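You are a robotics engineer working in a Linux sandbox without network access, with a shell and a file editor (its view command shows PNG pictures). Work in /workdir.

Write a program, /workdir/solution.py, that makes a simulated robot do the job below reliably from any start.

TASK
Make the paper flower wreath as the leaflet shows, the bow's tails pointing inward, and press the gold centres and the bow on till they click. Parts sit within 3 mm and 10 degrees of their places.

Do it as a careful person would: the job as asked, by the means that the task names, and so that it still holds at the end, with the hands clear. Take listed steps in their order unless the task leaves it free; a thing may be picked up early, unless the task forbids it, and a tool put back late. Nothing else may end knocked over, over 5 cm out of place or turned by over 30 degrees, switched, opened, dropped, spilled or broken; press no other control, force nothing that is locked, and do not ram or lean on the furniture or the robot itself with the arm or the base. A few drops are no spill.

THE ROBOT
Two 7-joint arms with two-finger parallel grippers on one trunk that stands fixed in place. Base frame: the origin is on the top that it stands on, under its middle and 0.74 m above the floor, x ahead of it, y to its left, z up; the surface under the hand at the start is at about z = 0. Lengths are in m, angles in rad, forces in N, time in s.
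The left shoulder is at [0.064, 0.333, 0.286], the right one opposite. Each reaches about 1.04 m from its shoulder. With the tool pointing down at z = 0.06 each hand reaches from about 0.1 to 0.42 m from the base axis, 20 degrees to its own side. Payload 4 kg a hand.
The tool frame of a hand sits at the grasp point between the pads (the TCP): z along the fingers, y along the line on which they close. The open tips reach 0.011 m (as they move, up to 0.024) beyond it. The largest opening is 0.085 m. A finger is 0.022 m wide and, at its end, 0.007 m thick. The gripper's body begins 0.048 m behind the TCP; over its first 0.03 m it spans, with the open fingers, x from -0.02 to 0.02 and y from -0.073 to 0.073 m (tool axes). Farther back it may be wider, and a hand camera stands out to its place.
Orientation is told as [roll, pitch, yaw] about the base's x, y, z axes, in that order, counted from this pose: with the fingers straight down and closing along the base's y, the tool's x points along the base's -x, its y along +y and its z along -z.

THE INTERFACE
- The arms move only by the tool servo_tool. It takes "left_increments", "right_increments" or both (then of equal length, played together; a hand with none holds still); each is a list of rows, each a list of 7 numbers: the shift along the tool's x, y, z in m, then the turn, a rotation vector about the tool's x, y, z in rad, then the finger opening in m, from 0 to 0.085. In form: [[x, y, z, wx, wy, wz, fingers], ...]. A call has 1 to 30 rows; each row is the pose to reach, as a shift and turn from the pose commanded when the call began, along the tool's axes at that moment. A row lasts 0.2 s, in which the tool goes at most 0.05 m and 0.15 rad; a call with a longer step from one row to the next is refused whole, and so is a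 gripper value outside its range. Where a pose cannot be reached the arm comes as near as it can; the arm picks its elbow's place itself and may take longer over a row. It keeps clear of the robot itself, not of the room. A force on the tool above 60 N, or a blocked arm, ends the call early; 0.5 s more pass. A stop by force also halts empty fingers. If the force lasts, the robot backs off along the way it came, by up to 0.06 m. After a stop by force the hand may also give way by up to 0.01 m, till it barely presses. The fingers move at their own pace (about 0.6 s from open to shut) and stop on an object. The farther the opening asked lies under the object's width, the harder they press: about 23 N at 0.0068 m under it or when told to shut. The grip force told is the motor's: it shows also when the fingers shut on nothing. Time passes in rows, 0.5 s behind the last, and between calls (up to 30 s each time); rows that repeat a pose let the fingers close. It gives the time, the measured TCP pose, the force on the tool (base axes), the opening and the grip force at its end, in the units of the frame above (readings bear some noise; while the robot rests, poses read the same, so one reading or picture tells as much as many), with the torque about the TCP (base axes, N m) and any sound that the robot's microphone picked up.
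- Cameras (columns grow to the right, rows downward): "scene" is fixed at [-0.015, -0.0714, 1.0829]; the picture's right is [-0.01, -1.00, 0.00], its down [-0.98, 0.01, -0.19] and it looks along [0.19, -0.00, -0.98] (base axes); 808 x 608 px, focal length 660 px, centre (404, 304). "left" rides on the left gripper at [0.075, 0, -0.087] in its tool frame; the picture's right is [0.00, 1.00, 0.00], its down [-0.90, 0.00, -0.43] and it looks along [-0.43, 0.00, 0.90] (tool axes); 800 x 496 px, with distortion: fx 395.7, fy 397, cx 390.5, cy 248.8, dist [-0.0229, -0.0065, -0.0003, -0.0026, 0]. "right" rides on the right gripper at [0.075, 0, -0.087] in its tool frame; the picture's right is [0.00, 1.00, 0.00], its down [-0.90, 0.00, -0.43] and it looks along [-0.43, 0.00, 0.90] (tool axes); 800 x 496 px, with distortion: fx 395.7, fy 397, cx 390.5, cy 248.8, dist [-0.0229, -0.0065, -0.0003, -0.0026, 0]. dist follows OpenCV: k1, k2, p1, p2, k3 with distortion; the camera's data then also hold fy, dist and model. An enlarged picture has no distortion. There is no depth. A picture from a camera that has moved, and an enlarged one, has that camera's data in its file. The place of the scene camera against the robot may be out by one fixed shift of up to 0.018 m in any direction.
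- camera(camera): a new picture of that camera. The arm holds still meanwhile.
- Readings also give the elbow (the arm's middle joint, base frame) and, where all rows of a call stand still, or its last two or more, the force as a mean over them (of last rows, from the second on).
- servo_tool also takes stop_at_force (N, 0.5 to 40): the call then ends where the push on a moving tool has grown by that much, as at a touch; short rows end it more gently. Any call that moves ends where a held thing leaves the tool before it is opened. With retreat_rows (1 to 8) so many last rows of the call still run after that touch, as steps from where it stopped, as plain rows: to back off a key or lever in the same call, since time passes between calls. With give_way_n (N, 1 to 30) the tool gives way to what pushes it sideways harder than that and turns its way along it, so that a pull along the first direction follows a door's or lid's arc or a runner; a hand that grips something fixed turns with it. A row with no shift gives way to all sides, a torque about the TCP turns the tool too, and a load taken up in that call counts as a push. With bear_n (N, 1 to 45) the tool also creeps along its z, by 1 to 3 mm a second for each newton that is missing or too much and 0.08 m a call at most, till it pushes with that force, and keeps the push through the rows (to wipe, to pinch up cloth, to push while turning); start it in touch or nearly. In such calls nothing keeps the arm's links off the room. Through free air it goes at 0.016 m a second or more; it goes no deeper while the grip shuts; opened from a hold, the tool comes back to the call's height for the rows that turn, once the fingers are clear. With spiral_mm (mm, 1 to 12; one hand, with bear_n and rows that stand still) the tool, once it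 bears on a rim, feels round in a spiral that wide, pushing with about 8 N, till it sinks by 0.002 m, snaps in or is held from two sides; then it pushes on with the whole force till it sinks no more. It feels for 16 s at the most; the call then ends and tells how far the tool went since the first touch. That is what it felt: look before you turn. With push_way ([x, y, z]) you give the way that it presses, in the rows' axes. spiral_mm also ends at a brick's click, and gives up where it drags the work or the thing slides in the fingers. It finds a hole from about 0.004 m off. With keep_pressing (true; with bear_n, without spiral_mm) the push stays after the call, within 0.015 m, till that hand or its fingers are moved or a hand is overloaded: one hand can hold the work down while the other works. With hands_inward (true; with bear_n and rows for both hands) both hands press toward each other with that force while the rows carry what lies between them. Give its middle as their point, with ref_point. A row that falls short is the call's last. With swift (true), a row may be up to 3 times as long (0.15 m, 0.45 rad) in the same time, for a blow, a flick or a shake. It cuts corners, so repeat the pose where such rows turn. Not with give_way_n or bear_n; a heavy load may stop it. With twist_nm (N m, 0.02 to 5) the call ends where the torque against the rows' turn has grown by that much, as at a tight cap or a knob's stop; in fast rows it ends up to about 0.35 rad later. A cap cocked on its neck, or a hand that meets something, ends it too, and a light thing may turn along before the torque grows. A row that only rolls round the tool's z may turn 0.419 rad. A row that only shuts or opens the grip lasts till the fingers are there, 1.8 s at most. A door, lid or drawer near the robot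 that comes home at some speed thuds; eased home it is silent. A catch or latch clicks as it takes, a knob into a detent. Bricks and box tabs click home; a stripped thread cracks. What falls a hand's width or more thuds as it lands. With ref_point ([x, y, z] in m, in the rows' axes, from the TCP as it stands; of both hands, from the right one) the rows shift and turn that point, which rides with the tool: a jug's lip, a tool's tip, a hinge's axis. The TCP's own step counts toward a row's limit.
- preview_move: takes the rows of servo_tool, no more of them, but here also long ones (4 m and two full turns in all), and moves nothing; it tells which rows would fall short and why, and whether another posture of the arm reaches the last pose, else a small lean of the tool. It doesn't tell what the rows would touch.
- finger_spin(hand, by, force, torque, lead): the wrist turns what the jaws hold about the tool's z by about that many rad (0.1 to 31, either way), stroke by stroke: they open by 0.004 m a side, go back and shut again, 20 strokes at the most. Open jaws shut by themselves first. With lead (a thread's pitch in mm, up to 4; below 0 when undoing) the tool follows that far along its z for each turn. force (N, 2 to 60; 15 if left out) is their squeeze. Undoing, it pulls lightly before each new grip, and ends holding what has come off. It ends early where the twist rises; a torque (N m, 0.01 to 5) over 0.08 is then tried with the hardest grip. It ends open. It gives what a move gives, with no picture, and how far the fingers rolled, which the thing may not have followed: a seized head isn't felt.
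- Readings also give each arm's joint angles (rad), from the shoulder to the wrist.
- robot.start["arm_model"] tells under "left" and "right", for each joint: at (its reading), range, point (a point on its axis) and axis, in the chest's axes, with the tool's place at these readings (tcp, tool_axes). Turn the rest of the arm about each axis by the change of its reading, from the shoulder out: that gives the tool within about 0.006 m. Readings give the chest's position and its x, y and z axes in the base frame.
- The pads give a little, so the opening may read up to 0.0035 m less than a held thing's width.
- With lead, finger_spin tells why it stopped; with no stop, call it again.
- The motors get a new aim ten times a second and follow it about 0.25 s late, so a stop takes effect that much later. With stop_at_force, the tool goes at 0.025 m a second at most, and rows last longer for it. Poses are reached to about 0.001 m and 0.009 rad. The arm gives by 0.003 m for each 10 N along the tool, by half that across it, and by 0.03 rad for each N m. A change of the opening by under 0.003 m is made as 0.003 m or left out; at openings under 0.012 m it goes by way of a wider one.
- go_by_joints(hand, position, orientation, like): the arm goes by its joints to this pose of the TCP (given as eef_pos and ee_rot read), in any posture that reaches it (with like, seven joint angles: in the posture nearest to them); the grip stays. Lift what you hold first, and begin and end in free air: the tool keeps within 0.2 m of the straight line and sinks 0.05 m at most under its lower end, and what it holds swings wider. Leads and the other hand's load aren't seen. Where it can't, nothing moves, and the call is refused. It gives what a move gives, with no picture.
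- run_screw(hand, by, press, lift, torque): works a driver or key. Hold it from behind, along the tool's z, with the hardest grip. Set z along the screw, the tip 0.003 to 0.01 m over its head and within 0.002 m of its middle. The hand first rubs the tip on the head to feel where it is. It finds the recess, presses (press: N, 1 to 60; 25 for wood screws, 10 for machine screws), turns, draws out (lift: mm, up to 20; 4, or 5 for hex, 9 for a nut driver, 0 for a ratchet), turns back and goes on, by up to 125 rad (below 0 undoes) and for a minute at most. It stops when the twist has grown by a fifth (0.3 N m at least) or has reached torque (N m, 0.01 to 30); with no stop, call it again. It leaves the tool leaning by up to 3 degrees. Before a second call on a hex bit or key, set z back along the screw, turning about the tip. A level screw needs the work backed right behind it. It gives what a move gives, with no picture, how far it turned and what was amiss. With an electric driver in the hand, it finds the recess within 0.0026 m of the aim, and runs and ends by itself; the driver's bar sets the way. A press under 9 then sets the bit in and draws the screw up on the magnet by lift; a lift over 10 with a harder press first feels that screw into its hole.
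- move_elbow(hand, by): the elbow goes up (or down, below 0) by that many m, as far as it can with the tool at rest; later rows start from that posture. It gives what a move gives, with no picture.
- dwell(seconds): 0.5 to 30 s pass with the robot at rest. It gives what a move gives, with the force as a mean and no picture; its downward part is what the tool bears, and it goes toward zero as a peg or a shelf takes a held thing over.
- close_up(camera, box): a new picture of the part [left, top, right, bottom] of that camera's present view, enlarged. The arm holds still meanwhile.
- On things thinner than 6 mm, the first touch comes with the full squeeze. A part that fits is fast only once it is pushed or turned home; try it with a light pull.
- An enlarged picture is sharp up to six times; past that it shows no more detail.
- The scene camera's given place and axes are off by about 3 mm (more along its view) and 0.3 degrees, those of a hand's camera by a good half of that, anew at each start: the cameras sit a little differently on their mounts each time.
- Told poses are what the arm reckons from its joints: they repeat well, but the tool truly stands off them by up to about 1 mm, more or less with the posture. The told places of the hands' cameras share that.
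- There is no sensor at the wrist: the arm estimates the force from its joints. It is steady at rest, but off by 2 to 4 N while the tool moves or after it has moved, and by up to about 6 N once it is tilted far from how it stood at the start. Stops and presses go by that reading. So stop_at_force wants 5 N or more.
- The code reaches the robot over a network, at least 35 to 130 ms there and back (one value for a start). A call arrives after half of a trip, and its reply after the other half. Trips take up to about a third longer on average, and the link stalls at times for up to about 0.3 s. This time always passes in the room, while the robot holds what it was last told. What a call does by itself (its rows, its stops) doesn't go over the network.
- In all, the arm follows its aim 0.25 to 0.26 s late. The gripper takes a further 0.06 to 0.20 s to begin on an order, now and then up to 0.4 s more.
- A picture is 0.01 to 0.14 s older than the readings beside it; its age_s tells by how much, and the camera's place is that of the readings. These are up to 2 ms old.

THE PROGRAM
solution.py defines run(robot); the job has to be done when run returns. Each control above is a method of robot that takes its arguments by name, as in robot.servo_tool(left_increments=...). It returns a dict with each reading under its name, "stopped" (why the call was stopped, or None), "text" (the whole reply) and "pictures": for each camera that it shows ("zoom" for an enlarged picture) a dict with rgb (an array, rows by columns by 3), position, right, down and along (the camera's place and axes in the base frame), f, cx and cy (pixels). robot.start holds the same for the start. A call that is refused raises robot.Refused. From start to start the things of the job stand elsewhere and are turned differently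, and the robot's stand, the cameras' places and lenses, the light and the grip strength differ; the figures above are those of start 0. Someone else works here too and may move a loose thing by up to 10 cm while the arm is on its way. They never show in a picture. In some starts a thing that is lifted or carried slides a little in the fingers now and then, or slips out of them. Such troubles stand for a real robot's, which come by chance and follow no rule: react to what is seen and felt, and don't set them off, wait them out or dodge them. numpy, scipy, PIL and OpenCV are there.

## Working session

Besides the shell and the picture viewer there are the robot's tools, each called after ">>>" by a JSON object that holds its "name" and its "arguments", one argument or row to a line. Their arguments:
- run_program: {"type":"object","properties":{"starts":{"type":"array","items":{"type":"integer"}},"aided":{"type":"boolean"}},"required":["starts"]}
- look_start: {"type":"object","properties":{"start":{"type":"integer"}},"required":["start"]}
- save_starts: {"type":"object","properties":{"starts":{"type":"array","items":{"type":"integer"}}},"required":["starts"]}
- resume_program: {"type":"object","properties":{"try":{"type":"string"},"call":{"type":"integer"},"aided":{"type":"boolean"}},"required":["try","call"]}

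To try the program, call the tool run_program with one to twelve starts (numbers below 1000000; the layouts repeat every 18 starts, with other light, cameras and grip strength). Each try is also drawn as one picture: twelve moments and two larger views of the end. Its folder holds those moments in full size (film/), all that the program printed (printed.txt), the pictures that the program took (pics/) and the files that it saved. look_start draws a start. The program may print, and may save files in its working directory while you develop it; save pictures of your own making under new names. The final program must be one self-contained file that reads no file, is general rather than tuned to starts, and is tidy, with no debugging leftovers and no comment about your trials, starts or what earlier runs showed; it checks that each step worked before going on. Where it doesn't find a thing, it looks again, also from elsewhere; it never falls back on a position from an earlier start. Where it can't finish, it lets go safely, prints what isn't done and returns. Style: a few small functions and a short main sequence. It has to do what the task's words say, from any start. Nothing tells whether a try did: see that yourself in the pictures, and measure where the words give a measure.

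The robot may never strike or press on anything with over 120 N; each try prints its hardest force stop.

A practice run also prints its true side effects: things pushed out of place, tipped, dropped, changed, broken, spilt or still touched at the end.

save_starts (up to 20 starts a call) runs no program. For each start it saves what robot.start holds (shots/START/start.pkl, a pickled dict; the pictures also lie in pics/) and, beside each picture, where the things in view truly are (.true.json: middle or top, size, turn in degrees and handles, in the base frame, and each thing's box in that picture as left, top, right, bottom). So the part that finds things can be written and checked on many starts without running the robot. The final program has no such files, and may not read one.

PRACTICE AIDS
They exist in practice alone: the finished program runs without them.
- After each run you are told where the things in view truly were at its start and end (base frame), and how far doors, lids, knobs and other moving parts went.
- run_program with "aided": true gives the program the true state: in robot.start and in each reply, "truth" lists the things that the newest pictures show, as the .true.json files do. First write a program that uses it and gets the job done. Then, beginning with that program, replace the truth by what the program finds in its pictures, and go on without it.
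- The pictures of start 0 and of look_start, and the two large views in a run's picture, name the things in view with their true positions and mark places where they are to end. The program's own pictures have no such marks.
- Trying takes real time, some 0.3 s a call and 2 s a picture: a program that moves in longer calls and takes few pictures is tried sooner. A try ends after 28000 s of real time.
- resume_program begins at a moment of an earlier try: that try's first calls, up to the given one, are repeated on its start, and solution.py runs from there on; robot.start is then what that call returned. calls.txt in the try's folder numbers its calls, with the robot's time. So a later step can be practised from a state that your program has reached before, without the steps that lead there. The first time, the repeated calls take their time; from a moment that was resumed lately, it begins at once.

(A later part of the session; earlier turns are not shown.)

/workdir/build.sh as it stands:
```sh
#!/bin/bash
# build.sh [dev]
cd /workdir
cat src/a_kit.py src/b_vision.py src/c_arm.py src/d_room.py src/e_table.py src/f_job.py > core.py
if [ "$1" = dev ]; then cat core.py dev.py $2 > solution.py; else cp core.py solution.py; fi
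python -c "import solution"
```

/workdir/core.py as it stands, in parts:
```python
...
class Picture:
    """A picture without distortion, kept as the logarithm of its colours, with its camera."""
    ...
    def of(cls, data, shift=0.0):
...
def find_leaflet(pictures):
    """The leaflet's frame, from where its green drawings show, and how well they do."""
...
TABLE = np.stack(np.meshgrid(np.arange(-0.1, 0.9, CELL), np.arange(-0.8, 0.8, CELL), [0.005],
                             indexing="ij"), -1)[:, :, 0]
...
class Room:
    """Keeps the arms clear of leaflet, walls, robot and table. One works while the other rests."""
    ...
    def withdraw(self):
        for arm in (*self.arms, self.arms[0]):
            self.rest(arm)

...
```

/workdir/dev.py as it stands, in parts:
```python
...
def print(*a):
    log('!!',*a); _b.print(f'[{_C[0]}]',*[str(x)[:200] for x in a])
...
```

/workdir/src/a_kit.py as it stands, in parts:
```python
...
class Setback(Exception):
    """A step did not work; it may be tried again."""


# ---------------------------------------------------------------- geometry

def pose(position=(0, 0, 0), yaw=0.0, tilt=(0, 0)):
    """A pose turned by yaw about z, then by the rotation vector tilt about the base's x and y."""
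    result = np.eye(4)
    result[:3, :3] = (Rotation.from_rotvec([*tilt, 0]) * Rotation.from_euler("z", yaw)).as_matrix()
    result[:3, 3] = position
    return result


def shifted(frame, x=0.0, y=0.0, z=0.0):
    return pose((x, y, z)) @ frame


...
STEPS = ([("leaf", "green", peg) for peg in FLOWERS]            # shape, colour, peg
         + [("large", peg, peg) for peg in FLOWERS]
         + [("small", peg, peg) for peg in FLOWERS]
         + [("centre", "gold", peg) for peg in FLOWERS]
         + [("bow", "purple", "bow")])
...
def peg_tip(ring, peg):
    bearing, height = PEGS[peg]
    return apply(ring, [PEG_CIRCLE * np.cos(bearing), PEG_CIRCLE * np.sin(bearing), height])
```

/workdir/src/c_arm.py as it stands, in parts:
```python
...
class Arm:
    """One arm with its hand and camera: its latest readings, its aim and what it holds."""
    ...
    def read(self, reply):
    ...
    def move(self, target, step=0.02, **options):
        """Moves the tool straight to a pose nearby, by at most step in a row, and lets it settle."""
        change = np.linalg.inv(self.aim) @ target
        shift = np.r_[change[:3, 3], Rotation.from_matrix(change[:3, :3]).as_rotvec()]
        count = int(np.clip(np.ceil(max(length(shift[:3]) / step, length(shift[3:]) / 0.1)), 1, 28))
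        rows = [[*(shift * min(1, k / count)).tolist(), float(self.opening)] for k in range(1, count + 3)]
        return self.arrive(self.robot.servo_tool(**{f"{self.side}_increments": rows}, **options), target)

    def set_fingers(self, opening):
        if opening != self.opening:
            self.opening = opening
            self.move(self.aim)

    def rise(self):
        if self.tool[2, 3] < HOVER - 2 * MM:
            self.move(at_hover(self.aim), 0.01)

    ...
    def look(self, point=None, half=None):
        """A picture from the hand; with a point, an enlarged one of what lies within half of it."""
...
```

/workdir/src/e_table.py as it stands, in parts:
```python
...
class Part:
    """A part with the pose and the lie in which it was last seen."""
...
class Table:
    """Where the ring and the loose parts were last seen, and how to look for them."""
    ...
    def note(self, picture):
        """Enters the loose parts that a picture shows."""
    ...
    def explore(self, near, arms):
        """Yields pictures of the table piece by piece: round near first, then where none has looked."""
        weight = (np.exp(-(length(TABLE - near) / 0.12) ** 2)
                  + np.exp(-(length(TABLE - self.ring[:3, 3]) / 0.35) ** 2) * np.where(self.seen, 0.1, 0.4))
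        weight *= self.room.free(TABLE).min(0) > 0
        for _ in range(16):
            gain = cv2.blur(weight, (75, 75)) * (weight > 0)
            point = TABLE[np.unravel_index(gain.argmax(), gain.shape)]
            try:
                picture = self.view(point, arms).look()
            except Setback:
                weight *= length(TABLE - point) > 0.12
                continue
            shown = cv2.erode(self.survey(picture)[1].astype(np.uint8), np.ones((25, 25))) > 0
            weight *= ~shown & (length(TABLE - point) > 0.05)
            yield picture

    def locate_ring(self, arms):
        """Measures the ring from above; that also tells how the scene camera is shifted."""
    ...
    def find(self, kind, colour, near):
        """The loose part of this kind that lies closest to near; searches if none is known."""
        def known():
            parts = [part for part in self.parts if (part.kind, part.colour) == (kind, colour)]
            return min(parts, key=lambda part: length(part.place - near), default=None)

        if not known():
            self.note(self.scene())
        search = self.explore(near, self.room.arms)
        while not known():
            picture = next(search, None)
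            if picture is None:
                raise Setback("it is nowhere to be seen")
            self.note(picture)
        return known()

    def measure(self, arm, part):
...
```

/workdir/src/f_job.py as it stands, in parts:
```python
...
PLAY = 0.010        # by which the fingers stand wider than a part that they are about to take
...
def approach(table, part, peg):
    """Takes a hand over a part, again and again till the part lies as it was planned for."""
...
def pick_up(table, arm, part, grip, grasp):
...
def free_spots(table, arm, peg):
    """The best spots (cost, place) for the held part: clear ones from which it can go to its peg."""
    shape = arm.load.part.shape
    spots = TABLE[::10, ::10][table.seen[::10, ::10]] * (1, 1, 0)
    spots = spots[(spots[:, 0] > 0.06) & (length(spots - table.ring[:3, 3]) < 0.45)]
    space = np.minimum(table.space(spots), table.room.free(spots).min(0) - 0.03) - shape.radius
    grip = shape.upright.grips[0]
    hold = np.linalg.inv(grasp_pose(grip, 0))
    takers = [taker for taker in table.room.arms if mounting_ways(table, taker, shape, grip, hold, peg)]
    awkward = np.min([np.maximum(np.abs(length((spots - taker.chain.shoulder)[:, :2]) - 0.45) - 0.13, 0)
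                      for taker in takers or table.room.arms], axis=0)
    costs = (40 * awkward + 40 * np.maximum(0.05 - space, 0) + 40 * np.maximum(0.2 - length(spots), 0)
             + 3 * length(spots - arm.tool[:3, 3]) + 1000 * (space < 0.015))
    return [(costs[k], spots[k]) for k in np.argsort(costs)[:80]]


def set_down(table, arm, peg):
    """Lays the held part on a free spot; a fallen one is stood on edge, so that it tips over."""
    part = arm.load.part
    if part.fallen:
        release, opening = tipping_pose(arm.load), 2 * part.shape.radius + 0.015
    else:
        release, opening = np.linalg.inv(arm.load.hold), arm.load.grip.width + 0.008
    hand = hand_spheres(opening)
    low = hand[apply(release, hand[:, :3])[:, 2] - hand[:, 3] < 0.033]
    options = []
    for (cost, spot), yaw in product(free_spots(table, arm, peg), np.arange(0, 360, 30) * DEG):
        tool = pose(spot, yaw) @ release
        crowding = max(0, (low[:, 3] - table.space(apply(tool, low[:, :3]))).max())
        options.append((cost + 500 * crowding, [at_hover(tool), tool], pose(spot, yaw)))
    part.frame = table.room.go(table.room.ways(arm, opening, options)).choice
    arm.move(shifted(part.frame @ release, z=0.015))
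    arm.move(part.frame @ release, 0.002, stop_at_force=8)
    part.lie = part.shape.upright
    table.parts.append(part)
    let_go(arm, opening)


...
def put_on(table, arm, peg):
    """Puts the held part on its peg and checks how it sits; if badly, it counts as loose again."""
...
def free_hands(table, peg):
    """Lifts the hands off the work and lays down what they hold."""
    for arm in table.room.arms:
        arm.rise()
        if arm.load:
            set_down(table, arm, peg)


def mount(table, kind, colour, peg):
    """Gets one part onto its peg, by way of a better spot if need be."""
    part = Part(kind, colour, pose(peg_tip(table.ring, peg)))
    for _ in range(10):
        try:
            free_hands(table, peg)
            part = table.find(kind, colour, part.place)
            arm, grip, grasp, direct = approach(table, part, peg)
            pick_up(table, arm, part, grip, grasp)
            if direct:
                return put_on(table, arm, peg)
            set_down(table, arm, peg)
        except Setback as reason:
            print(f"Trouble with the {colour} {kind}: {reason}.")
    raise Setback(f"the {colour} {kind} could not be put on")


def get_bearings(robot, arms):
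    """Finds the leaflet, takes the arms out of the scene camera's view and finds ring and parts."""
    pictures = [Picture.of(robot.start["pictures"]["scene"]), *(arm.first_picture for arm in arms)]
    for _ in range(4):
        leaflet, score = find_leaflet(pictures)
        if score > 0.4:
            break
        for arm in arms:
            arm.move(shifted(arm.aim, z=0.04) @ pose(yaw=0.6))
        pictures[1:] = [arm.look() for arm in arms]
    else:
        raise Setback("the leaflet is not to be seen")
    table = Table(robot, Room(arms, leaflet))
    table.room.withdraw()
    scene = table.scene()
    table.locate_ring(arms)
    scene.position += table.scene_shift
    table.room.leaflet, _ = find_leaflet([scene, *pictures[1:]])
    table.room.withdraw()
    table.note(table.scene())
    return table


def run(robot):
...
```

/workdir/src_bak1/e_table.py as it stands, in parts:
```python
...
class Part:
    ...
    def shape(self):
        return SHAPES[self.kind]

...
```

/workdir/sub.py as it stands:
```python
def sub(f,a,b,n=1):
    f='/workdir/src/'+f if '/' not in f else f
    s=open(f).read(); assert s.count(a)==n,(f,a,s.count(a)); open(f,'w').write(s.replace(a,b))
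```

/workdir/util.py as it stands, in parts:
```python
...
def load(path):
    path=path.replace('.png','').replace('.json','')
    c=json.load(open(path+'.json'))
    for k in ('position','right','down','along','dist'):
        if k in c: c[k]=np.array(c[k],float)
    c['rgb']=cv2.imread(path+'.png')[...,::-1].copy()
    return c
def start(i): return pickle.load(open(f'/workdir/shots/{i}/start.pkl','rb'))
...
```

```bash
cd /workdir && python - <<'EOF'
from sub import sub
sub('f_job.py','''    spots = TABLE[::10, ::10][table.seen[::10, ::10]] * (1, 1, 0)
''','''    spots = TABLE[::15, ::15][table.seen[::15, ::15]] * (1, 1, 0)
''')
sub('f_job.py','''def set_down(table, arm, peg):
    """Lays the held part on a free spot; a fallen one is stood on edge, so that it tips over."""
    part = arm.load.part
    if part.fallen:
''','''def set_down(table, arm, peg, tipping=False):
    """Lays the held part on a free spot, or stands it on edge there, so that it tips over."""
    part = arm.load.part
    if tipping:
''')
sub('f_job.py','''    part.lie = part.shape.upright
    table.parts.append(part)
''','''    if tipping:
        part.lie = part.shape.upright
    table.parts.append(part)
''')
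s=open('src/f_job.py').read()
s=s[:s.index('def mount(table')]+'''def mount(table, kind, colour, peg):
    """Gets one part onto its peg; if need be, it is first righted or taken to a better spot."""
    part = Part(kind, colour, pose(peg_tip(table.ring, peg)))
    for _ in range(16):
        try:
            free_hands(table, peg)
            part = table.find(kind, colour, part.place)
            if part is None:
                raise Impasse(f"the {colour} {kind} is nowhere to be seen")
            arm, grip, grasp, direct = approach(table, part, peg)
            pick_up(table, arm, part, grip, grasp)
            if direct:
                return put_on(table, arm, peg)
            set_down(table, arm, peg, tipping=part.fallen)
        except Setback as reason:
            print(f"Trouble with the {colour} {kind}: {reason}.")
    raise Impasse(f"the {colour} {kind} could not be put on")


def get_bearings(robot, arms):
    """Finds the leaflet, takes the arms out of the scene camera's view and finds ring and parts."""
    pictures = [Picture.of(robot.start["pictures"]["scene"]), *(arm.first_picture for arm in arms)]
    for _ in range(4):
        leaflet, score = find_leaflet(pictures)
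        if score > 0.4:
            break
        for arm in arms:
            arm.move(shifted(arm.aim, z=0.04) @ pose(yaw=0.6))
        pictures[1:] = [arm.look() for arm in arms]
    else:
        raise Impasse("the leaflet is not to be seen")
    table = Table(robot, Room(arms, leaflet))
    table.room.withdraw()
    table.locate_ring(arms)
    table.room.withdraw()
    scene = table.scene()
    table.room.leaflet, _ = find_leaflet([scene, *pictures[1:]])
    table.note(scene)
    return table


def abandon(arm):
    """Lowers what the hand holds till it touches, lets go and lifts the hand clear."""
    load, arm.load = arm.load, None
    if load:
        arm.move(shifted(arm.aim, z=-(arm.tool @ load.hold)[2, 3]), 0.004, stop_at_force=6)
        arm.set_fingers(load.grip.width + PLAY)
    arm.rise()


def run(robot):
    arms, steps = [Arm(robot, "left"), Arm(robot, "right")], list(STEPS)
    try:
        table = get_bearings(robot, arms)
        while steps:
            mount(table, *steps[0])
            del steps[0]
        table.room.withdraw()
        print("The wreath is done.")
    except (Impasse, Setback, robot.Refused) as reason:
        for arm in arms:
            abandon(arm)
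        print(f"Stopped: {reason}.")
        for kind, colour, peg in steps:
            print(f"Not done: the {colour} {kind} on the {peg} peg.")
'''
open('src/f_job.py','w').write(s)
sub('a_kit.py','''    """A step did not work; it may be tried again."""
''','''    """A step did not work; it may be tried again."""


class Impasse(Exception):
    """The job cannot be finished."""
''')
sub('e_table.py','''        """The loose part of this kind that lies closest to near; searches if none is known."""''','''        """The loose part of this kind closest to near; searches if none is known, and may give None."""''')
sub('e_table.py','''        search = self.explore(near, self.room.arms)
        while not known():
            picture = next(search, None)
            if picture is None:
                raise Setback("it is nowhere to be seen")
            self.note(picture)
        return known()
''','''        if not known():
            for picture in self.explore(near, self.room.arms):
                self.note(picture)
                if known():
                    break
        return known()
''')
sub('e_table.py','for _ in range(16):','for _ in range(24):')
EOF
./build.sh dev; grep -B7 -A1 "left the fingers" runs/0{09,10,11,12}_*/log.txt | sed -E 's/ q \[[^]]*\]//' | cut -c1-200
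```

```text
runs/009_start0/log.txt-    exact (336.7,-494.8,-0.5) yaw 23.5 tilt 0.0 1.0
runs/009_start0/log.txt-  196 t269 se r [ 336.4 -494.6   45.4] [  0.1   0.1 -96.7] w 42.9 g 0.1 F [-2.1, -0.1, 1.0] 
runs/009_start0/log.txt-  197 t271 se r [ 336.8 -494.9   25. ] [  0.1   0.1 -96.7] w 42.9 g 0.0 F [-1.7, -0.6, -0.2] 
runs/009_start0/log.txt-  198 t272 se r [ 336.8 -494.8   24.9] [  0.1   0.1 -96.7] w 31.2 g 8.3 F [-1.7, -0.5, -0.2] 
runs/009_start0/log.txt-  199 t274 se r [ 337.1 -494.7   75.2] [  0.1   0.1 -96.7] w 31.2 g 9.1 F [-0.6, -0.8, 0.1] 
runs/009_start0/log.txt-  200 t277 go r [ 416.8 -283.6   74.8] [  0.2   0.4 -78.8] w 31.2 g 8.8 F [-1.9, -0.9, -0.2] 
runs/009_start0/log.txt-  201 t278 go r [ 406.4 -190.3   74.8] [ -0.1   0.  -71.9] w 26.7 g 0.0 F [-0.6, -1.7, 0.0] {'stopped': 'stopped (right hand): the held thing left the tool; the commanded pose 
runs/009_start0/log.txt:!! red small: the part left the fingers
runs/009_start0/log.txt-  202 camera {'camera': 'scene'}
--
runs/012_start7/log.txt-    rough (333.7,88.5,0.0) yaw -15.0 tilt 0.0 -> (333.5,88.4,-0.0) yaw -15.0 tilt 0.0 0.81
runs/012_start7/log.txt-    exact (333.5,88.9,-0.4) yaw -15.4 tilt 0.1 1.0
runs/012_start7/log.txt-  146 t218 se r [333.3  88.7  45. ] [  0.    0.2 104.7] w 41.1 g 0.2 F [1.3, 1.1, 0.3] 
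runs/012_start7/log.txt-  147 t220 se r [333.5  88.9  25. ] [  0.    0.2 104.7] w 41.1 g 0.0 F [3.3, 1.3, 1.0] 
runs/012_start7/log.txt-  148 t222 se r [333.5  89.   25. ] [  0.    0.2 104.7] w 31.3 g 10.6 F [3.2, 1.2, 1.2] 
runs/012_start7/log.txt-  149 t224 se r [333.3  89.   75.1] [ -0.1   0.2 104.7] w 31.3 g 10.0 F [0.9, 1.1, -1.9] 
runs/012_start7/log.txt-  150 t225 go r [291.1  -6.   75.2] [-0.2 -0.1 90.8] w 28.1 g 0.0 F [2.0, -0.3, 0.5] {'stopped': 'stopped (right hand): the held thing left the tool; the commanded pose is now 
runs/012_start7/log.txt:!! Trouble with the white small: the part left the fingers.
runs/012_start7/log.txt-  151 camera {'camera': 'scene'}
```

>>> {"name": "run_program", "arguments": {
  "starts": [7,16,19,20,21,22,23,24,26,27,28,29],
  "aided": true
}}

```text
start 7: the program ran to its end; ended at 508 s after 332 calls; force stops 0; side effects: none; picture: runs/022_start7/film.png
truly, at the start (base frame, m): wreath ring middle [0.31, -0.129, 0.012], turned -91.0 degrees; leaf rosette middle [0.124, -0.078, 0.005], turned 71.0 degrees; large white flower middle [0.444, -0.312, 0.004], turned 138.0 degrees; small white flower middle [0.334, 0.088, 0.003], turned 164.0 degrees; leaf rosette middle [0.138, -0.204, 0.005], turned 109.0 degrees; large red flower middle [0.296, 0.019, 0.004], turned -82.0 degrees; small red flower middle [0.225, -0.423, 0.003], turned -144.0 degrees; leaf rosette middle [0.105, 0.015, 0.005], turned 86.0 degrees; large blue flower middle [0.363, -0.306, 0.004], turned 58.0 degrees; small blue flower middle [0.235, 0.053, 0.003], turned 172.0 degrees; gold flower centre middle [0.376, 0.247, 0.006], turned -48.0 degrees; gold flower centre middle [0.104, 0.149, 0.006], turned -89.0 degrees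; gold flower centre middle [0.495, -0.405, 0.006], turned 35.0 degrees; purple paper bow middle [0.404, -0.431, 0.006], turned -40.0 degrees; wreath leaflet middle [0.602, -0.141, 0.133], turned -91.0 degrees; blue snowflake t-shirt middle [0.376, -0.796, 0.024], its own corners (two of the hem, then the upper outer ends) [[0.353, -0.781, 0.002], [0.298, -0.754, 0.003], [0.314, -0.738, 0.004], [0.444, -0.819, 0.001]], the middle of its top edge [0.342, -0.681, 0.002], 26% lying open
truly, at the end (base frame, m): wreath ring middle [0.31, -0.129, 0.012], turned -91.0 degrees; leaf rosette middle [0.287, -0.063, 0.014], turned 89.0 degrees; large white flower middle [0.287, -0.062, 0.016], turned 179.0 degrees; small white flower middle [0.287, -0.063, 0.018], turned 149.0 degrees; leaf rosette middle [0.239, -0.129, 0.014], turned 89.0 degrees; large red flower middle [0.239, -0.128, 0.016], turned -60.0 degrees; small red flower middle [0.239, -0.129, 0.018], turned -92.0 degrees; leaf rosette middle [0.286, -0.196, 0.014], turned 28.0 degrees; large blue flower middle [0.285, -0.195, 0.016], turned -1.0 degrees; small blue flower middle [0.285, -0.196, 0.018], turned 149.0 degrees; gold flower centre middle [0.285, -0.196, 0.025], turned -140.0 degrees; gold flower centre middle [0.287, -0.062, 0.025], turned -101.0 degrees; gold flower centre middle [0.239, -0.129, 0.025], turned 45.0 degrees; purple paper bow middle [0.373, -0.13, 0.015], turned -91.0 degrees
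[332] The wreath is done.

start 16: the program ran to its end; ended at 558 s after 344 calls; force stops 0; side effects: none; picture: runs/022_start16/film.png
truly, at the start (base frame, m): wreath ring middle [0.32, -0.07, 0.012], turned -90.0 degrees; leaf rosette middle [0.44, 0.095, 0.005], turned -95.0 degrees; large white flower middle [0.461, -0.132, 0.004], turned 78.0 degrees; small white flower middle [0.309, 0.197, 0.003], turned -129.0 degrees; leaf rosette middle [0.521, -0.367, 0.005], turned -121.0 degrees; large red flower middle [0.226, 0.13, 0.004], turned -72.0 degrees; small red flower middle [0.218, -0.286, 0.003], turned 106.0 degrees; leaf rosette middle [0.117, 0.186, 0.005], turned -174.0 degrees; large blue flower middle [0.332, -0.379, 0.004], turned -84.0 degrees; small blue flower middle [0.302, 0.305, 0.003], turned 90.0 degrees; gold flower centre middle [0.191, 0.012, 0.006], turned -126.0 degrees; gold flower centre middle [0.46, -0.033, 0.006], turned 22.0 degrees; gold flower centre middle [0.182, -0.154, 0.006], turned 38.0 degrees; purple paper bow middle [0.382, -0.208, 0.006], turned 177.0 degrees; wreath leaflet middle [0.601, -0.07, 0.133], turned -90.0 degrees
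truly, at the end (base frame, m): wreath ring middle [0.319, -0.069, 0.012], turned -90.0 degrees; leaf rosette middle [0.295, -0.002, 0.014], turned -91.0 degrees; large white flower middle [0.295, -0.002, 0.016], turned 61.0 degrees; small white flower middle [0.295, -0.002, 0.018], turned -151.0 degrees; leaf rosette middle [0.294, -0.136, 0.014], turned -90.0 degrees; large red flower middle [0.248, -0.068, 0.016], turned -59.0 degrees; small red flower middle [0.248, -0.068, 0.018], turned 150.0 degrees; leaf rosette middle [0.248, -0.068, 0.014], turned 150.0 degrees; large blue flower middle [0.294, -0.136, 0.016], turned 0.0 degrees; small blue flower middle [0.295, -0.136, 0.018], turned 30.0 degrees; gold flower centre middle [0.295, -0.002, 0.025], turned -117.0 degrees; gold flower centre middle [0.295, -0.135, 0.025], turned -9.0 degrees; gold flower centre middle [0.248, -0.068, 0.025], turned 67.0 degrees; purple paper bow middle [0.381, -0.069, 0.015], turned -90.0 degrees
[247] Trouble with the gold centre: it is not where it was seen.
[344] The wreath is done.

start 19: the program ran to its end; ended at 526 s after 330 calls; force stops 0; side effects: none; picture: runs/022_start19/film.png
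truly, at the start (base frame, m): wreath ring middle [0.32, -0.12, 0.012], turned -90.0 degrees; leaf rosette middle [0.131, -0.085, 0.005], turned 100.0 degrees; large white flower middle [0.075, -0.217, 0.004], turned -104.0 degrees; small white flower middle [0.486, 0.204, 0.003], turned 7.0 degrees; leaf rosette middle [0.464, -0.419, 0.005], turned 165.0 degrees; large red flower middle [0.4, -0.31, 0.004], turned 144.0 degrees; small red flower middle [0.149, -0.169, 0.003], turned 157.0 degrees; leaf rosette middle [0.155, 0.157, 0.005], turned -29.0 degrees; large blue flower middle [0.3, -0.37, 0.004], turned -88.0 degrees; small blue flower middle [0.332, 0.19, 0.003], turned -18.0 degrees; gold flower centre middle [0.137, 0.012, 0.006], turned -137.0 degrees; gold flower centre middle [0.301, 0.056, 0.006], turned 156.0 degrees; gold flower centre middle [0.449, -0.133, 0.006], turned 77.0 degrees; purple paper bow middle [0.334, -0.485, 0.006], turned 23.0 degrees; wreath leaflet middle [0.58, -0.129, 0.133], turned -93.0 degrees
truly, at the end (base frame, m): wreath ring middle [0.32, -0.12, 0.012], turned -90.0 degrees; leaf rosette middle [0.296, -0.053, 0.014], turned 90.0 degrees; large white flower middle [0.296, -0.053, 0.016], turned -59.0 degrees; small white flower middle [0.297, -0.053, 0.018], turned -30.0 degrees; leaf rosette middle [0.296, -0.186, 0.014], turned -150.0 degrees; large red flower middle [0.25, -0.12, 0.016], turned 180.0 degrees; small red flower middle [0.25, -0.12, 0.018], turned 150.0 degrees; leaf rosette middle [0.25, -0.12, 0.014], turned -90.0 degrees; large blue flower middle [0.296, -0.187, 0.016], turned -60.0 degrees; small blue flower middle [0.296, -0.187, 0.018], turned -90.0 degrees; gold flower centre middle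 [0.249, -0.12, 0.025], turned -148.0 degrees; gold flower centre middle [0.296, -0.053, 0.025], turned 145.0 degrees; gold flower centre middle [0.296, -0.187, 0.025], turned 47.0 degrees; purple paper bow middle [0.383, -0.12, 0.015], turned -90.0 degrees
[330] The wreath is done.

start 20: the program ran to its end; ended at 557 s after 336 calls; force stops 0; side effects: none; picture: runs/022_start20/film.png
truly, at the start (base frame, m): wreath ring middle [0.222, 0.01, 0.012], turned -94.0 degrees; leaf rosette middle [0.335, 0.266, 0.005], turned 30.0 degrees; large white flower middle [0.254, -0.167, 0.004], turned 168.0 degrees; small white flower middle [0.317, 0.19, 0.003], turned 49.0 degrees; leaf rosette middle [0.009, -0.203, 0.005], turned -169.0 degrees; large red flower middle [0.095, 0.245, 0.004], turned -97.0 degrees; small red flower middle [0.189, -0.141, 0.003], turned 116.0 degrees; leaf rosette middle [0.257, 0.352, 0.005], turned -100.0 degrees; large blue flower middle [0.35, -0.184, 0.004], turned 70.0 degrees; small blue flower middle [0.24, 0.202, 0.003], turned -106.0 degrees; gold flower centre middle [0.192, 0.154, 0.006], turned -120.0 degrees; gold flower centre middle [0.177, 0.281, 0.006], turned -174.0 degrees; gold flower centre middle [0.376, -0.061, 0.006], turned -23.0 degrees; purple paper bow middle [0.233, -0.248, 0.006], turned 107.0 degrees; wreath leaflet middle [0.505, 0.011, 0.133], turned -89.0 degrees
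truly, at the end (base frame, m): wreath ring middle [0.222, 0.01, 0.012], turned -94.0 degrees; leaf rosette middle [0.203, 0.078, 0.014], turned 27.0 degrees; large white flower middle [0.202, 0.078, 0.016], turned 177.0 degrees; small white flower middle [0.202, 0.078, 0.018], turned 27.0 degrees; leaf rosette middle [0.151, 0.015, 0.014], turned 146.0 degrees; large red flower middle [0.15, 0.015, 0.016], turned -63.0 degrees; small red flower middle [0.151, 0.015, 0.018], turned 147.0 degrees; leaf rosette middle [0.193, -0.054, 0.014], turned -154.0 degrees; large blue flower middle [0.193, -0.054, 0.016], turned 117.0 degrees; small blue flower middle [0.193, -0.055, 0.018], turned -154.0 degrees; gold flower centre middle [0.202, 0.078, 0.025], turned -113.0 degrees; gold flower centre middle [0.193, -0.055, 0.025], turned 113.0 degrees; gold flower centre middle [0.151, 0.015, 0.025], turned -96.0 degrees; purple paper bow middle [0.284, 0.005, 0.015], turned -93.0 degrees
[85] Trouble with the white large: it is not where it was seen.
[336] The wreath is done.

start 21: the program ran to its end; ended at 390 s after 258 calls; force stops 0; side effects: none; picture: runs/022_start21/film.png
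truly, at the start (base frame, m): wreath ring middle [0.285, 0.049, 0.012], turned -82.0 degrees; leaf rosette middle [0.276, 0.221, 0.005], turned -149.0 degrees; large white flower middle [0.114, -0.049, 0.004], turned 41.0 degrees; small white flower middle [0.416, 0.337, 0.003], turned 0.0 degrees; leaf rosette middle [0.202, -0.169, 0.005], turned -79.0 degrees; large red flower middle [0.175, 0.248, 0.004], turned 116.0 degrees; small red flower middle [0.339, -0.134, 0.003], turned 18.0 degrees; leaf rosette middle [0.262, 0.312, 0.005], turned 51.0 degrees; large blue flower middle [0.092, -0.201, 0.004], turned 101.0 degrees; small blue flower middle [0.361, 0.208, 0.003], turned 107.0 degrees; gold flower centre middle [0.352, 0.357, 0.006], turned -24.0 degrees; gold flower centre middle [0.369, 0.31, 0.006], turned 155.0 degrees; gold flower centre middle [0.359, -0.197, 0.006], turned 142.0 degrees; purple paper bow middle [0.087, 0.084, 0.006], turned -47.0 degrees; wreath leaflet middle [0.53, 0.095, 0.133], turned -90.0 degrees
truly, at the end (base frame, m): wreath ring middle [0.285, 0.049, 0.012], turned -82.0 degrees; leaf rosette middle [0.252, 0.111, 0.014], turned -142.0 degrees; large white flower middle [0.252, 0.112, 0.016], turned 67.0 degrees; small white flower middle [0.253, 0.069, 0.005], turned -45.0 degrees; leaf rosette middle [0.215, 0.039, 0.014], turned -82.0 degrees; large red flower middle [0.215, 0.039, 0.016], turned 68.0 degrees; small red flower middle [0.339, -0.134, 0.003], turned 18.0 degrees; leaf rosette middle [0.271, -0.021, 0.014], turned 97.0 degrees; large blue flower middle [0.27, -0.021, 0.016], turned 128.0 degrees; small blue flower middle [0.361, 0.208, 0.003], turned 107.0 degrees; gold flower centre middle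 [0.359, -0.197, 0.006], turned 142.0 degrees; purple paper bow middle [0.087, 0.084, 0.006], turned -47.0 degrees; wreath leaflet middle [0.53, 0.095, 0.133], turned -90.0 degrees
[159] Trouble with the white small: the part left the fingers.
[166] Trouble with the white small: it is not where it was seen.
[172] Trouble with the white small: it is not where it was seen.
[178] Trouble with the white small: it is not where it was seen.
[184] Trouble with the white small: it is not where it was seen.
[190] Trouble with the white small: it is not where it was seen.
[196] Trouble with the white small: it is not where it was seen.
[202] Trouble with the white small: it is not where it was seen.
[208] Trouble with the white small: it is not where it was seen.
[214] Trouble with the white small: it is not where it was seen.
[225] Trouble with the white small: the fingers met something.
[231] Trouble with the white small: the fingers met something.
[239] Trouble with the white small: the part left the fingers.
[246] Trouble with the white small: it is not where it was seen.
[252] Trouble with the white small: it is not where it was seen.
[258] Trouble with the white small: it is not where it was seen.
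[258] Stopped: the white small could not be put on.
[258] Not done: the white small on the white peg.
[258] Not done: the red small on the red peg.
[258] Not done: the blue small on the blue peg.
[258] Not done: the gold centre on the white peg.
[258] Not done: the gold centre on the red peg.
[258] Not done: the gold centre on the blue peg.
[258] Not done: the purple bow on the bow peg.

start 22: the program ran to its end; ended at 488 s after 319 calls; force stops 0; side effects: none; picture: runs/022_start22/film.png
truly, at the start (base frame, m): wreath ring middle [0.262, -0.013, 0.012], turned -90.0 degrees; leaf rosette middle [0.318, 0.398, 0.005], turned 153.0 degrees; large white flower middle [0.402, -0.009, 0.004], turned -87.0 degrees; small white flower middle [0.405, 0.078, 0.003], turned -87.0 degrees; leaf rosette middle [0.072, -0.102, 0.005], turned -33.0 degrees; large red flower middle [0.334, 0.148, 0.004], turned 54.0 degrees; small red flower middle [0.311, -0.148, 0.003], turned -1.0 degrees; leaf rosette middle [0.193, 0.362, 0.005], turned 60.0 degrees; large blue flower middle [0.438, -0.255, 0.004], turned -149.0 degrees; small blue flower middle [0.04, 0.192, 0.003], turned 134.0 degrees; gold flower centre middle [0.251, 0.221, 0.006], turned -75.0 degrees; gold flower centre middle [0.132, 0.182, 0.006], turned 109.0 degrees; gold flower centre middle [0.356, -0.18, 0.006], turned 100.0 degrees; purple paper bow middle [0.131, -0.214, 0.006], turned -133.0 degrees; wreath leaflet middle [0.551, 0.03, 0.133], turned -90.0 degrees
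truly, at the end (base frame, m): wreath ring middle [0.262, -0.011, 0.012], turned -90.0 degrees; leaf rosette middle [0.239, -0.078, 0.014], turned 31.0 degrees; large white flower middle [0.238, 0.056, 0.016], turned -120.0 degrees; small white flower middle [0.238, 0.056, 0.018], turned -90.0 degrees; leaf rosette middle [0.238, 0.055, 0.014], turned 30.0 degrees; large red flower middle [0.191, -0.012, 0.016], turned 121.0 degrees; small red flower middle [0.192, -0.011, 0.018], turned -30.0 degrees; leaf rosette middle [0.192, -0.011, 0.014], turned -30.0 degrees; large blue flower middle [0.238, -0.078, 0.016], turned -119.0 degrees; small blue flower middle [0.239, -0.078, 0.018], turned 91.0 degrees; gold flower centre middle [0.238, -0.078, 0.025], turned -65.0 degrees; gold flower centre middle [0.238, 0.056, 0.025], turned 100.0 degrees; gold flower centre middle [0.191, -0.011, 0.025], turned 110.0 degrees; purple paper bow middle [0.325, -0.011, 0.015], turned -90.0 degrees
[290] Trouble with the purple bow: it sits askew in the fingers.
[319] The wreath is done.

start 23: the program ran to its end; ended at 556 s after 365 calls; force stops 0; side effects: none; picture: runs/022_start23/film.png
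truly, at the start (base frame, m): wreath ring middle [0.347, -0.059, 0.012], turned -82.0 degrees; leaf rosette middle [0.163, 0.089, 0.005], turned 130.0 degrees; large white flower middle [0.041, -0.104, 0.004], turned -69.0 degrees; small white flower middle [0.562, 0.231, 0.003], turned -27.0 degrees; leaf rosette middle [0.24, -0.221, 0.005], turned 0.0 degrees; large red flower middle [0.266, 0.144, 0.004], turned -148.0 degrees; small red flower middle [0.177, -0.042, 0.003], turned -159.0 degrees; leaf rosette middle [0.416, 0.17, 0.005], turned -15.0 degrees; large blue flower middle [0.383, -0.237, 0.004], turned -175.0 degrees; small blue flower middle [0.381, 0.256, 0.003], turned 22.0 degrees; gold flower centre middle [0.188, 0.212, 0.006], turned -85.0 degrees; gold flower centre middle [0.254, 0.28, 0.006], turned -103.0 degrees; gold flower centre middle [0.365, 0.076, 0.006], turned 176.0 degrees; purple paper bow middle [0.08, -0.236, 0.006], turned -87.0 degrees; wreath leaflet middle [0.597, -0.048, 0.133], turned -91.0 degrees
truly, at the end (base frame, m): wreath ring middle [0.346, -0.058, 0.012], turned -81.0 degrees; leaf rosette middle [0.331, -0.127, 0.014], turned 98.0 degrees; large white flower middle [0.312, 0.005, 0.016], turned -51.0 degrees; small white flower middle [0.312, 0.004, 0.018], turned -81.0 degrees; leaf rosette middle [0.276, -0.069, 0.014], turned 38.0 degrees; large red flower middle [0.276, -0.068, 0.016], turned -171.0 degrees; small red flower middle [0.276, -0.068, 0.018], turned -141.0 degrees; leaf rosette middle [0.312, 0.004, 0.014], turned -21.0 degrees; large blue flower middle [0.332, -0.127, 0.016], turned -171.0 degrees; small blue flower middle [0.332, -0.128, 0.018], turned -21.0 degrees; gold flower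 centre middle [0.276, -0.068, 0.025], turned -146.0 degrees; gold flower centre middle [0.332, -0.127, 0.025], turned -144.0 degrees; gold flower centre middle [0.312, 0.005, 0.025], turned 175.0 degrees; purple paper bow middle [0.407, -0.048, 0.015], turned -82.0 degrees
[21] Trouble with the green leaf: the fingers did not close on it.
[25] Trouble with the green leaf: it is not where it was seen.
[365] The wreath is done.

start 24: the program ran to its end; ended at 545 s after 338 calls; force stops 0; side effects: none; picture: runs/022_start24/film.png
truly, at the start (base frame, m): wreath ring middle [0.251, 0.19, 0.012], turned 126.0 degrees; leaf rosette middle [0.712, 0.212, 0.005], turned 173.0 degrees; large white flower middle [-0.001, 0.179, 0.004], turned 163.0 degrees; small white flower middle [0.632, 0.405, 0.003], turned -169.0 degrees; leaf rosette middle [0.227, -0.163, 0.005], turned -44.0 degrees; large red flower middle [0.575, 0.231, 0.004], turned 143.0 degrees; small red flower middle [0.335, 0.017, 0.003], turned 107.0 degrees; leaf rosette middle [0.511, 0.31, 0.005], turned -91.0 degrees; large blue flower middle [0.137, 0.041, 0.004], turned 135.0 degrees; small blue flower middle [0.385, 0.104, 0.003], turned 125.0 degrees; gold flower centre middle [0.371, 0.493, 0.006], turned -7.0 degrees; gold flower centre middle [0.464, 0.176, 0.006], turned 153.0 degrees; gold flower centre middle [0.458, 0.242, 0.006], turned 55.0 degrees; purple paper bow middle [0.254, -0.068, 0.006], turned 57.0 degrees; wreath leaflet middle [0.541, -0.02, 0.133], turned -134.0 degrees
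truly, at the end (base frame, m): wreath ring middle [0.252, 0.19, 0.012], turned 126.0 degrees; leaf rosette middle [0.231, 0.258, 0.014], turned 66.0 degrees; large white flower middle [0.31, 0.15, 0.016], turned 96.0 degrees; small white flower middle [0.311, 0.15, 0.018], turned 126.0 degrees; leaf rosette middle [0.309, 0.232, 0.014], turned -54.0 degrees; large red flower middle [0.309, 0.232, 0.016], turned 96.0 degrees; small red flower middle [0.309, 0.232, 0.018], turned 127.0 degrees; leaf rosette middle [0.311, 0.15, 0.014], turned -114.0 degrees; large blue flower middle [0.232, 0.258, 0.016], turned 156.0 degrees; small blue flower middle [0.231, 0.258, 0.018], turned 66.0 degrees; gold flower centre middle [0.232, 0.258, 0.025], turned -100.0 degrees; gold flower centre middle [0.311, 0.15, 0.025], turned 179.0 degrees; gold flower centre middle [0.309, 0.232, 0.025], turned 40.0 degrees; purple paper bow middle [0.201, 0.153, 0.015], turned 126.0 degrees; wreath leaflet middle [0.541, -0.02, 0.133], turned -134.0 degrees
[338] The wreath is done.

start 26: the program ran to its end; ended at 425 s after 243 calls; force stops 0; side effects: none; picture: runs/022_start26/film.png
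truly, at the start (base frame, m): wreath ring middle [0.33, -0.156, 0.012], turned -91.0 degrees; leaf rosette middle [0.484, 0.209, 0.005], turned -78.0 degrees; large white flower middle [0.214, -0.332, 0.004], turned -68.0 degrees; small white flower middle [0.367, 0.227, 0.003], turned -90.0 degrees; leaf rosette middle [0.123, -0.047, 0.005], turned 15.0 degrees; large red flower middle [0.437, 0.116, 0.004], turned 62.0 degrees; small red flower middle [0.141, -0.234, 0.003], turned 134.0 degrees; leaf rosette middle [0.297, 0.009, 0.005], turned -157.0 degrees; large blue flower middle [0.367, -0.445, 0.004], turned 63.0 degrees; small blue flower middle [0.317, 0.143, 0.003], turned -15.0 degrees; gold flower centre middle [0.379, 0.024, 0.006], turned 74.0 degrees; gold flower centre middle [0.148, 0.048, 0.006], turned -21.0 degrees; gold flower centre middle [0.209, -0.451, 0.006], turned -31.0 degrees; purple paper bow middle [0.075, -0.17, 0.006], turned -8.0 degrees; wreath leaflet middle [0.604, -0.141, 0.133], turned -90.0 degrees; blue snowflake t-shirt middle [0.376, -0.796, 0.024], its own corners (two of the hem, then the upper outer ends) [[0.353, -0.781, 0.002], [0.298, -0.754, 0.003], [0.314, -0.738, 0.004], [0.444, -0.819, 0.001]], the middle of its top edge [0.342, -0.681, 0.002], 26% lying open
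truly, at the end (base frame, m): wreath ring middle [0.33, -0.156, 0.012], turned -91.0 degrees; leaf rosette middle [0.305, -0.222, 0.014], turned -151.0 degrees; large white flower middle [0.307, -0.088, 0.016], turned 0.0 degrees; small white flower middle [0.307, -0.089, 0.018], turned -145.0 degrees; leaf rosette middle [0.259, -0.154, 0.014], turned 29.0 degrees; large red flower middle [0.259, -0.154, 0.016], turned 0.0 degrees; small red flower middle [0.141, -0.234, 0.003], turned 134.0 degrees; leaf rosette middle [0.306, -0.088, 0.014], turned -151.0 degrees; large blue flower middle [0.304, -0.222, 0.016], turned 119.0 degrees; small blue flower middle [0.317, 0.143, 0.003], turned -15.0 degrees; gold flower centre middle [0.379, 0.024, 0.006], turned 74.0 degrees; gold flower centre middle [0.148, 0.048, 0.006], turned -21.0 degrees; gold flower centre middle [0.209, -0.451, 0.006], turned -31.0 degrees; purple paper bow middle [0.075, -0.17, 0.006], turned -8.0 degrees
[159] Trouble with the white small: the part left the fingers.
[243] Stopped: the white small is nowhere to be seen.
[243] Not done: the white small on the white peg.
[243] Not done: the red small on the red peg.
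[243] Not done: the blue small on the blue peg.
[243] Not done: the gold centre on the white peg.
[243] Not done: the gold centre on the red peg.
[243] Not done: the gold centre on the blue peg.
[243] Not done: the purple bow on the bow peg.

start 27: the program ran to its end; ended at 625 s after 408 calls; force stops 0; side effects: none; picture: runs/022_start27/film.png
truly, at the start (base frame, m): wreath ring middle [0.27, -0.07, 0.012], turned -90.0 degrees; leaf rosette middle [0.159, 0.1, 0.005], turned 25.0 degrees; large white flower middle [0.321, -0.21, 0.004], turned 39.0 degrees; small white flower middle [0.415, -0.035, 0.003], turned -77.0 degrees; leaf rosette middle [0.109, -0.189, 0.005], turned 109.0 degrees; large red flower middle [0.298, 0.066, 0.004], turned 8.0 degrees; small red flower middle [0.138, -0.275, 0.003], turned 46.0 degrees; leaf rosette middle [0.32, 0.262, 0.005], turned -5.0 degrees; large blue flower middle [0.184, -0.382, 0.004], turned -92.0 degrees; small blue flower middle [0.006, 0.168, 0.003], turned 131.0 degrees; gold flower centre middle [0.44, 0.204, 0.006], turned 101.0 degrees; gold flower centre middle [0.435, -0.141, 0.006], turned -161.0 degrees; gold flower centre middle [0.347, -0.408, 0.006], turned 100.0 degrees; purple paper bow middle [0.314, -0.307, 0.006], turned 129.0 degrees; wreath leaflet middle [0.559, -0.04, 0.133], turned -91.0 degrees; blue snowflake t-shirt middle [0.326, -0.746, 0.024], its own corners (two of the hem, then the upper outer ends) [[0.302, -0.731, 0.002], [0.248, -0.704, 0.003], [0.264, -0.688, 0.004], [0.394, -0.769, 0.001]], the middle of its top edge [0.292, -0.631, 0.002], 26% lying open
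truly, at the end (base frame, m): wreath ring middle [0.27, -0.069, 0.012], turned -90.0 degrees; leaf rosette middle [0.246, -0.003, 0.014], turned 31.0 degrees; large white flower middle [0.246, -0.002, 0.016], turned 61.0 degrees; small white flower middle [0.246, -0.003, 0.018], turned -90.0 degrees; leaf rosette middle [0.2, -0.07, 0.014], turned 91.0 degrees; large red flower middle [0.199, -0.07, 0.016], turned 1.0 degrees; small red flower middle [0.199, -0.07, 0.018], turned 91.0 degrees; leaf rosette middle [0.247, -0.136, 0.014], turned -90.0 degrees; large blue flower middle [0.246, -0.136, 0.016], turned 61.0 degrees; small blue flower middle [0.246, -0.136, 0.018], turned 30.0 degrees; gold flower centre middle [0.199, -0.07, 0.025], turned 171.0 degrees; gold flower centre middle [0.246, -0.003, 0.025], turned -152.0 degrees; gold flower centre middle [0.247, -0.136, 0.025], turned 170.0 degrees; purple paper bow middle [0.333, -0.069, 0.015], turned -90.0 degrees
[324] Trouble with the purple bow: it sits askew in the fingers.
[340] Trouble with the purple bow: it sits askew in the fingers.
[362] Trouble with the purple bow: it sits askew in the fingers.
[379] Trouble with the purple bow: it sits askew in the fingers.
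[408] The wreath is done.

start 28: the program ran to its end; ended at 394 s after 246 calls; force stops 0; side effects: none; picture: runs/022_start28/film.png
truly, at the start (base frame, m): wreath ring middle [0.37, 0.235, 0.012], turned -133.0 degrees; leaf rosette middle [0.426, 0.407, 0.005], turned 19.0 degrees; large white flower middle [0.199, 0.044, 0.004], turned -28.0 degrees; small white flower middle [0.514, 0.306, 0.003], turned 104.0 degrees; leaf rosette middle [0.18, 0.35, 0.005], turned -16.0 degrees; large red flower middle [0.589, 0.382, 0.004], turned 156.0 degrees; small red flower middle [0.167, 0.219, 0.003], turned -44.0 degrees; leaf rosette middle [0.368, 0.523, 0.005], turned -152.0 degrees; large blue flower middle [0.319, -0.105, 0.004], turned 88.0 degrees; small blue flower middle [0.688, 0.405, 0.003], turned -130.0 degrees; gold flower centre middle [0.205, 0.265, 0.006], turned 114.0 degrees; gold flower centre middle [0.601, 0.568, 0.006], turned 64.0 degrees; gold flower centre middle [0.079, 0.248, 0.006], turned 10.0 degrees; purple paper bow middle [0.281, -0.013, 0.006], turned 139.0 degrees; wreath leaflet middle [0.55, 0.072, 0.133], turned -134.0 degrees
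truly, at the end (base frame, m): wreath ring middle [0.37, 0.235, 0.012], turned -134.0 degrees; leaf rosette middle [0.398, 0.3, 0.014], turned -14.0 degrees; large white flower middle [0.199, 0.044, 0.004], turned -28.0 degrees; small white flower middle [0.514, 0.306, 0.003], turned 104.0 degrees; leaf rosette middle [0.231, -0.109, 0.005], turned 30.0 degrees; large red flower middle [0.589, 0.382, 0.004], turned 156.0 degrees; small red flower middle [0.167, 0.219, 0.003], turned -44.0 degrees; leaf rosette middle [0.368, 0.523, 0.005], turned -152.0 degrees; large blue flower middle [0.319, -0.105, 0.004], turned 88.0 degrees; small blue flower middle [0.688, 0.405, 0.003], turned -130.0 degrees; gold flower centre middle [0.205, 0.265, 0.006], turned 114.0 degrees; gold flower centre middle [0.601, 0.568, 0.006], turned 64.0 degrees; gold flower centre middle [0.079, 0.248, 0.006], turned 10.0 degrees; purple paper bow middle [0.281, -0.013, 0.006], turned 139.0 degrees; wreath leaflet middle [0.55, 0.072, 0.133], turned -134.0 degrees
[246] Stopped: the green leaf could not be put on.
[246] Not done: the green leaf on the red peg.
[246] Not done: the green leaf on the blue peg.
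[246] Not done: the white large on the white peg.
[246] Not done: the red large on the red peg.
[246] Not done: the blue large on the blue peg.
[246] Not done: the white small on the white peg.
[246] Not done: the red small on the red peg.
[246] Not done: the blue small on the blue peg.
[246] Not done: the gold centre on the white peg.
[246] Not done: the gold centre on the red peg.
[246] Not done: the gold centre on the blue peg.
[246] Not done: the purple bow on the bow peg.

start 29: the program ran to its end; ended at 623 s after 405 calls; force stops 0; side effects: none; picture: runs/022_start29/film.png
truly, at the start (base frame, m): wreath ring middle [0.334, -0.113, 0.012], turned -82.0 degrees; leaf rosette middle [0.395, 0.132, 0.005], turned 24.0 degrees; large white flower middle [0.404, -0.464, 0.004], turned 71.0 degrees; small white flower middle [0.312, 0.198, 0.003], turned 93.0 degrees; leaf rosette middle [0.137, -0.439, 0.005], turned 74.0 degrees; large red flower middle [0.145, -0.028, 0.004], turned 42.0 degrees; small red flower middle [0.155, -0.315, 0.003], turned -173.0 degrees; leaf rosette middle [0.546, 0.2, 0.005], turned -123.0 degrees; large blue flower middle [0.166, -0.182, 0.004], turned 150.0 degrees; small blue flower middle [0.31, 0.055, 0.003], turned 58.0 degrees; gold flower centre middle [0.401, 0.023, 0.006], turned 72.0 degrees; gold flower centre middle [0.121, -0.117, 0.006], turned -164.0 degrees; gold flower centre middle [0.255, -0.28, 0.006], turned 148.0 degrees; purple paper bow middle [0.338, -0.378, 0.006], turned 168.0 degrees; wreath leaflet middle [0.571, -0.18, 0.133], turned -91.0 degrees
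truly, at the end (base frame, m): wreath ring middle [0.335, -0.113, 0.012], turned -82.0 degrees; leaf rosette middle [0.302, -0.049, 0.014], turned -21.0 degrees; large white flower middle [0.302, -0.05, 0.016], turned -170.0 degrees; small white flower middle [0.302, -0.05, 0.018], turned 38.0 degrees; leaf rosette middle [0.32, -0.182, 0.014], turned 98.0 degrees; large red flower middle [0.265, -0.122, 0.016], turned 69.0 degrees; small red flower middle [0.264, -0.122, 0.018], turned -142.0 degrees; leaf rosette middle [0.264, -0.122, 0.014], turned 157.0 degrees; large blue flower middle [0.32, -0.182, 0.016], turned -171.0 degrees; small blue flower middle [0.32, -0.182, 0.018], turned 98.0 degrees; gold flower centre middle [0.302, -0.05, 0.025], turned 70.0 degrees; gold flower centre middle [0.265, -0.122, 0.025], turned -125.0 degrees; gold flower centre middle [0.32, -0.182, 0.025], turned 146.0 degrees; purple paper bow middle [0.397, -0.104, 0.015], turned -82.0 degrees; wreath leaflet middle [0.571, -0.18, 0.133], turned -91.0 degrees
[72] Trouble with the green leaf: it does not go on its peg.
[231] Trouble with the red small: the fingers did not close on it.
[245] Trouble with the red small: the fingers did not close on it.
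[405] The wreath is done.
```

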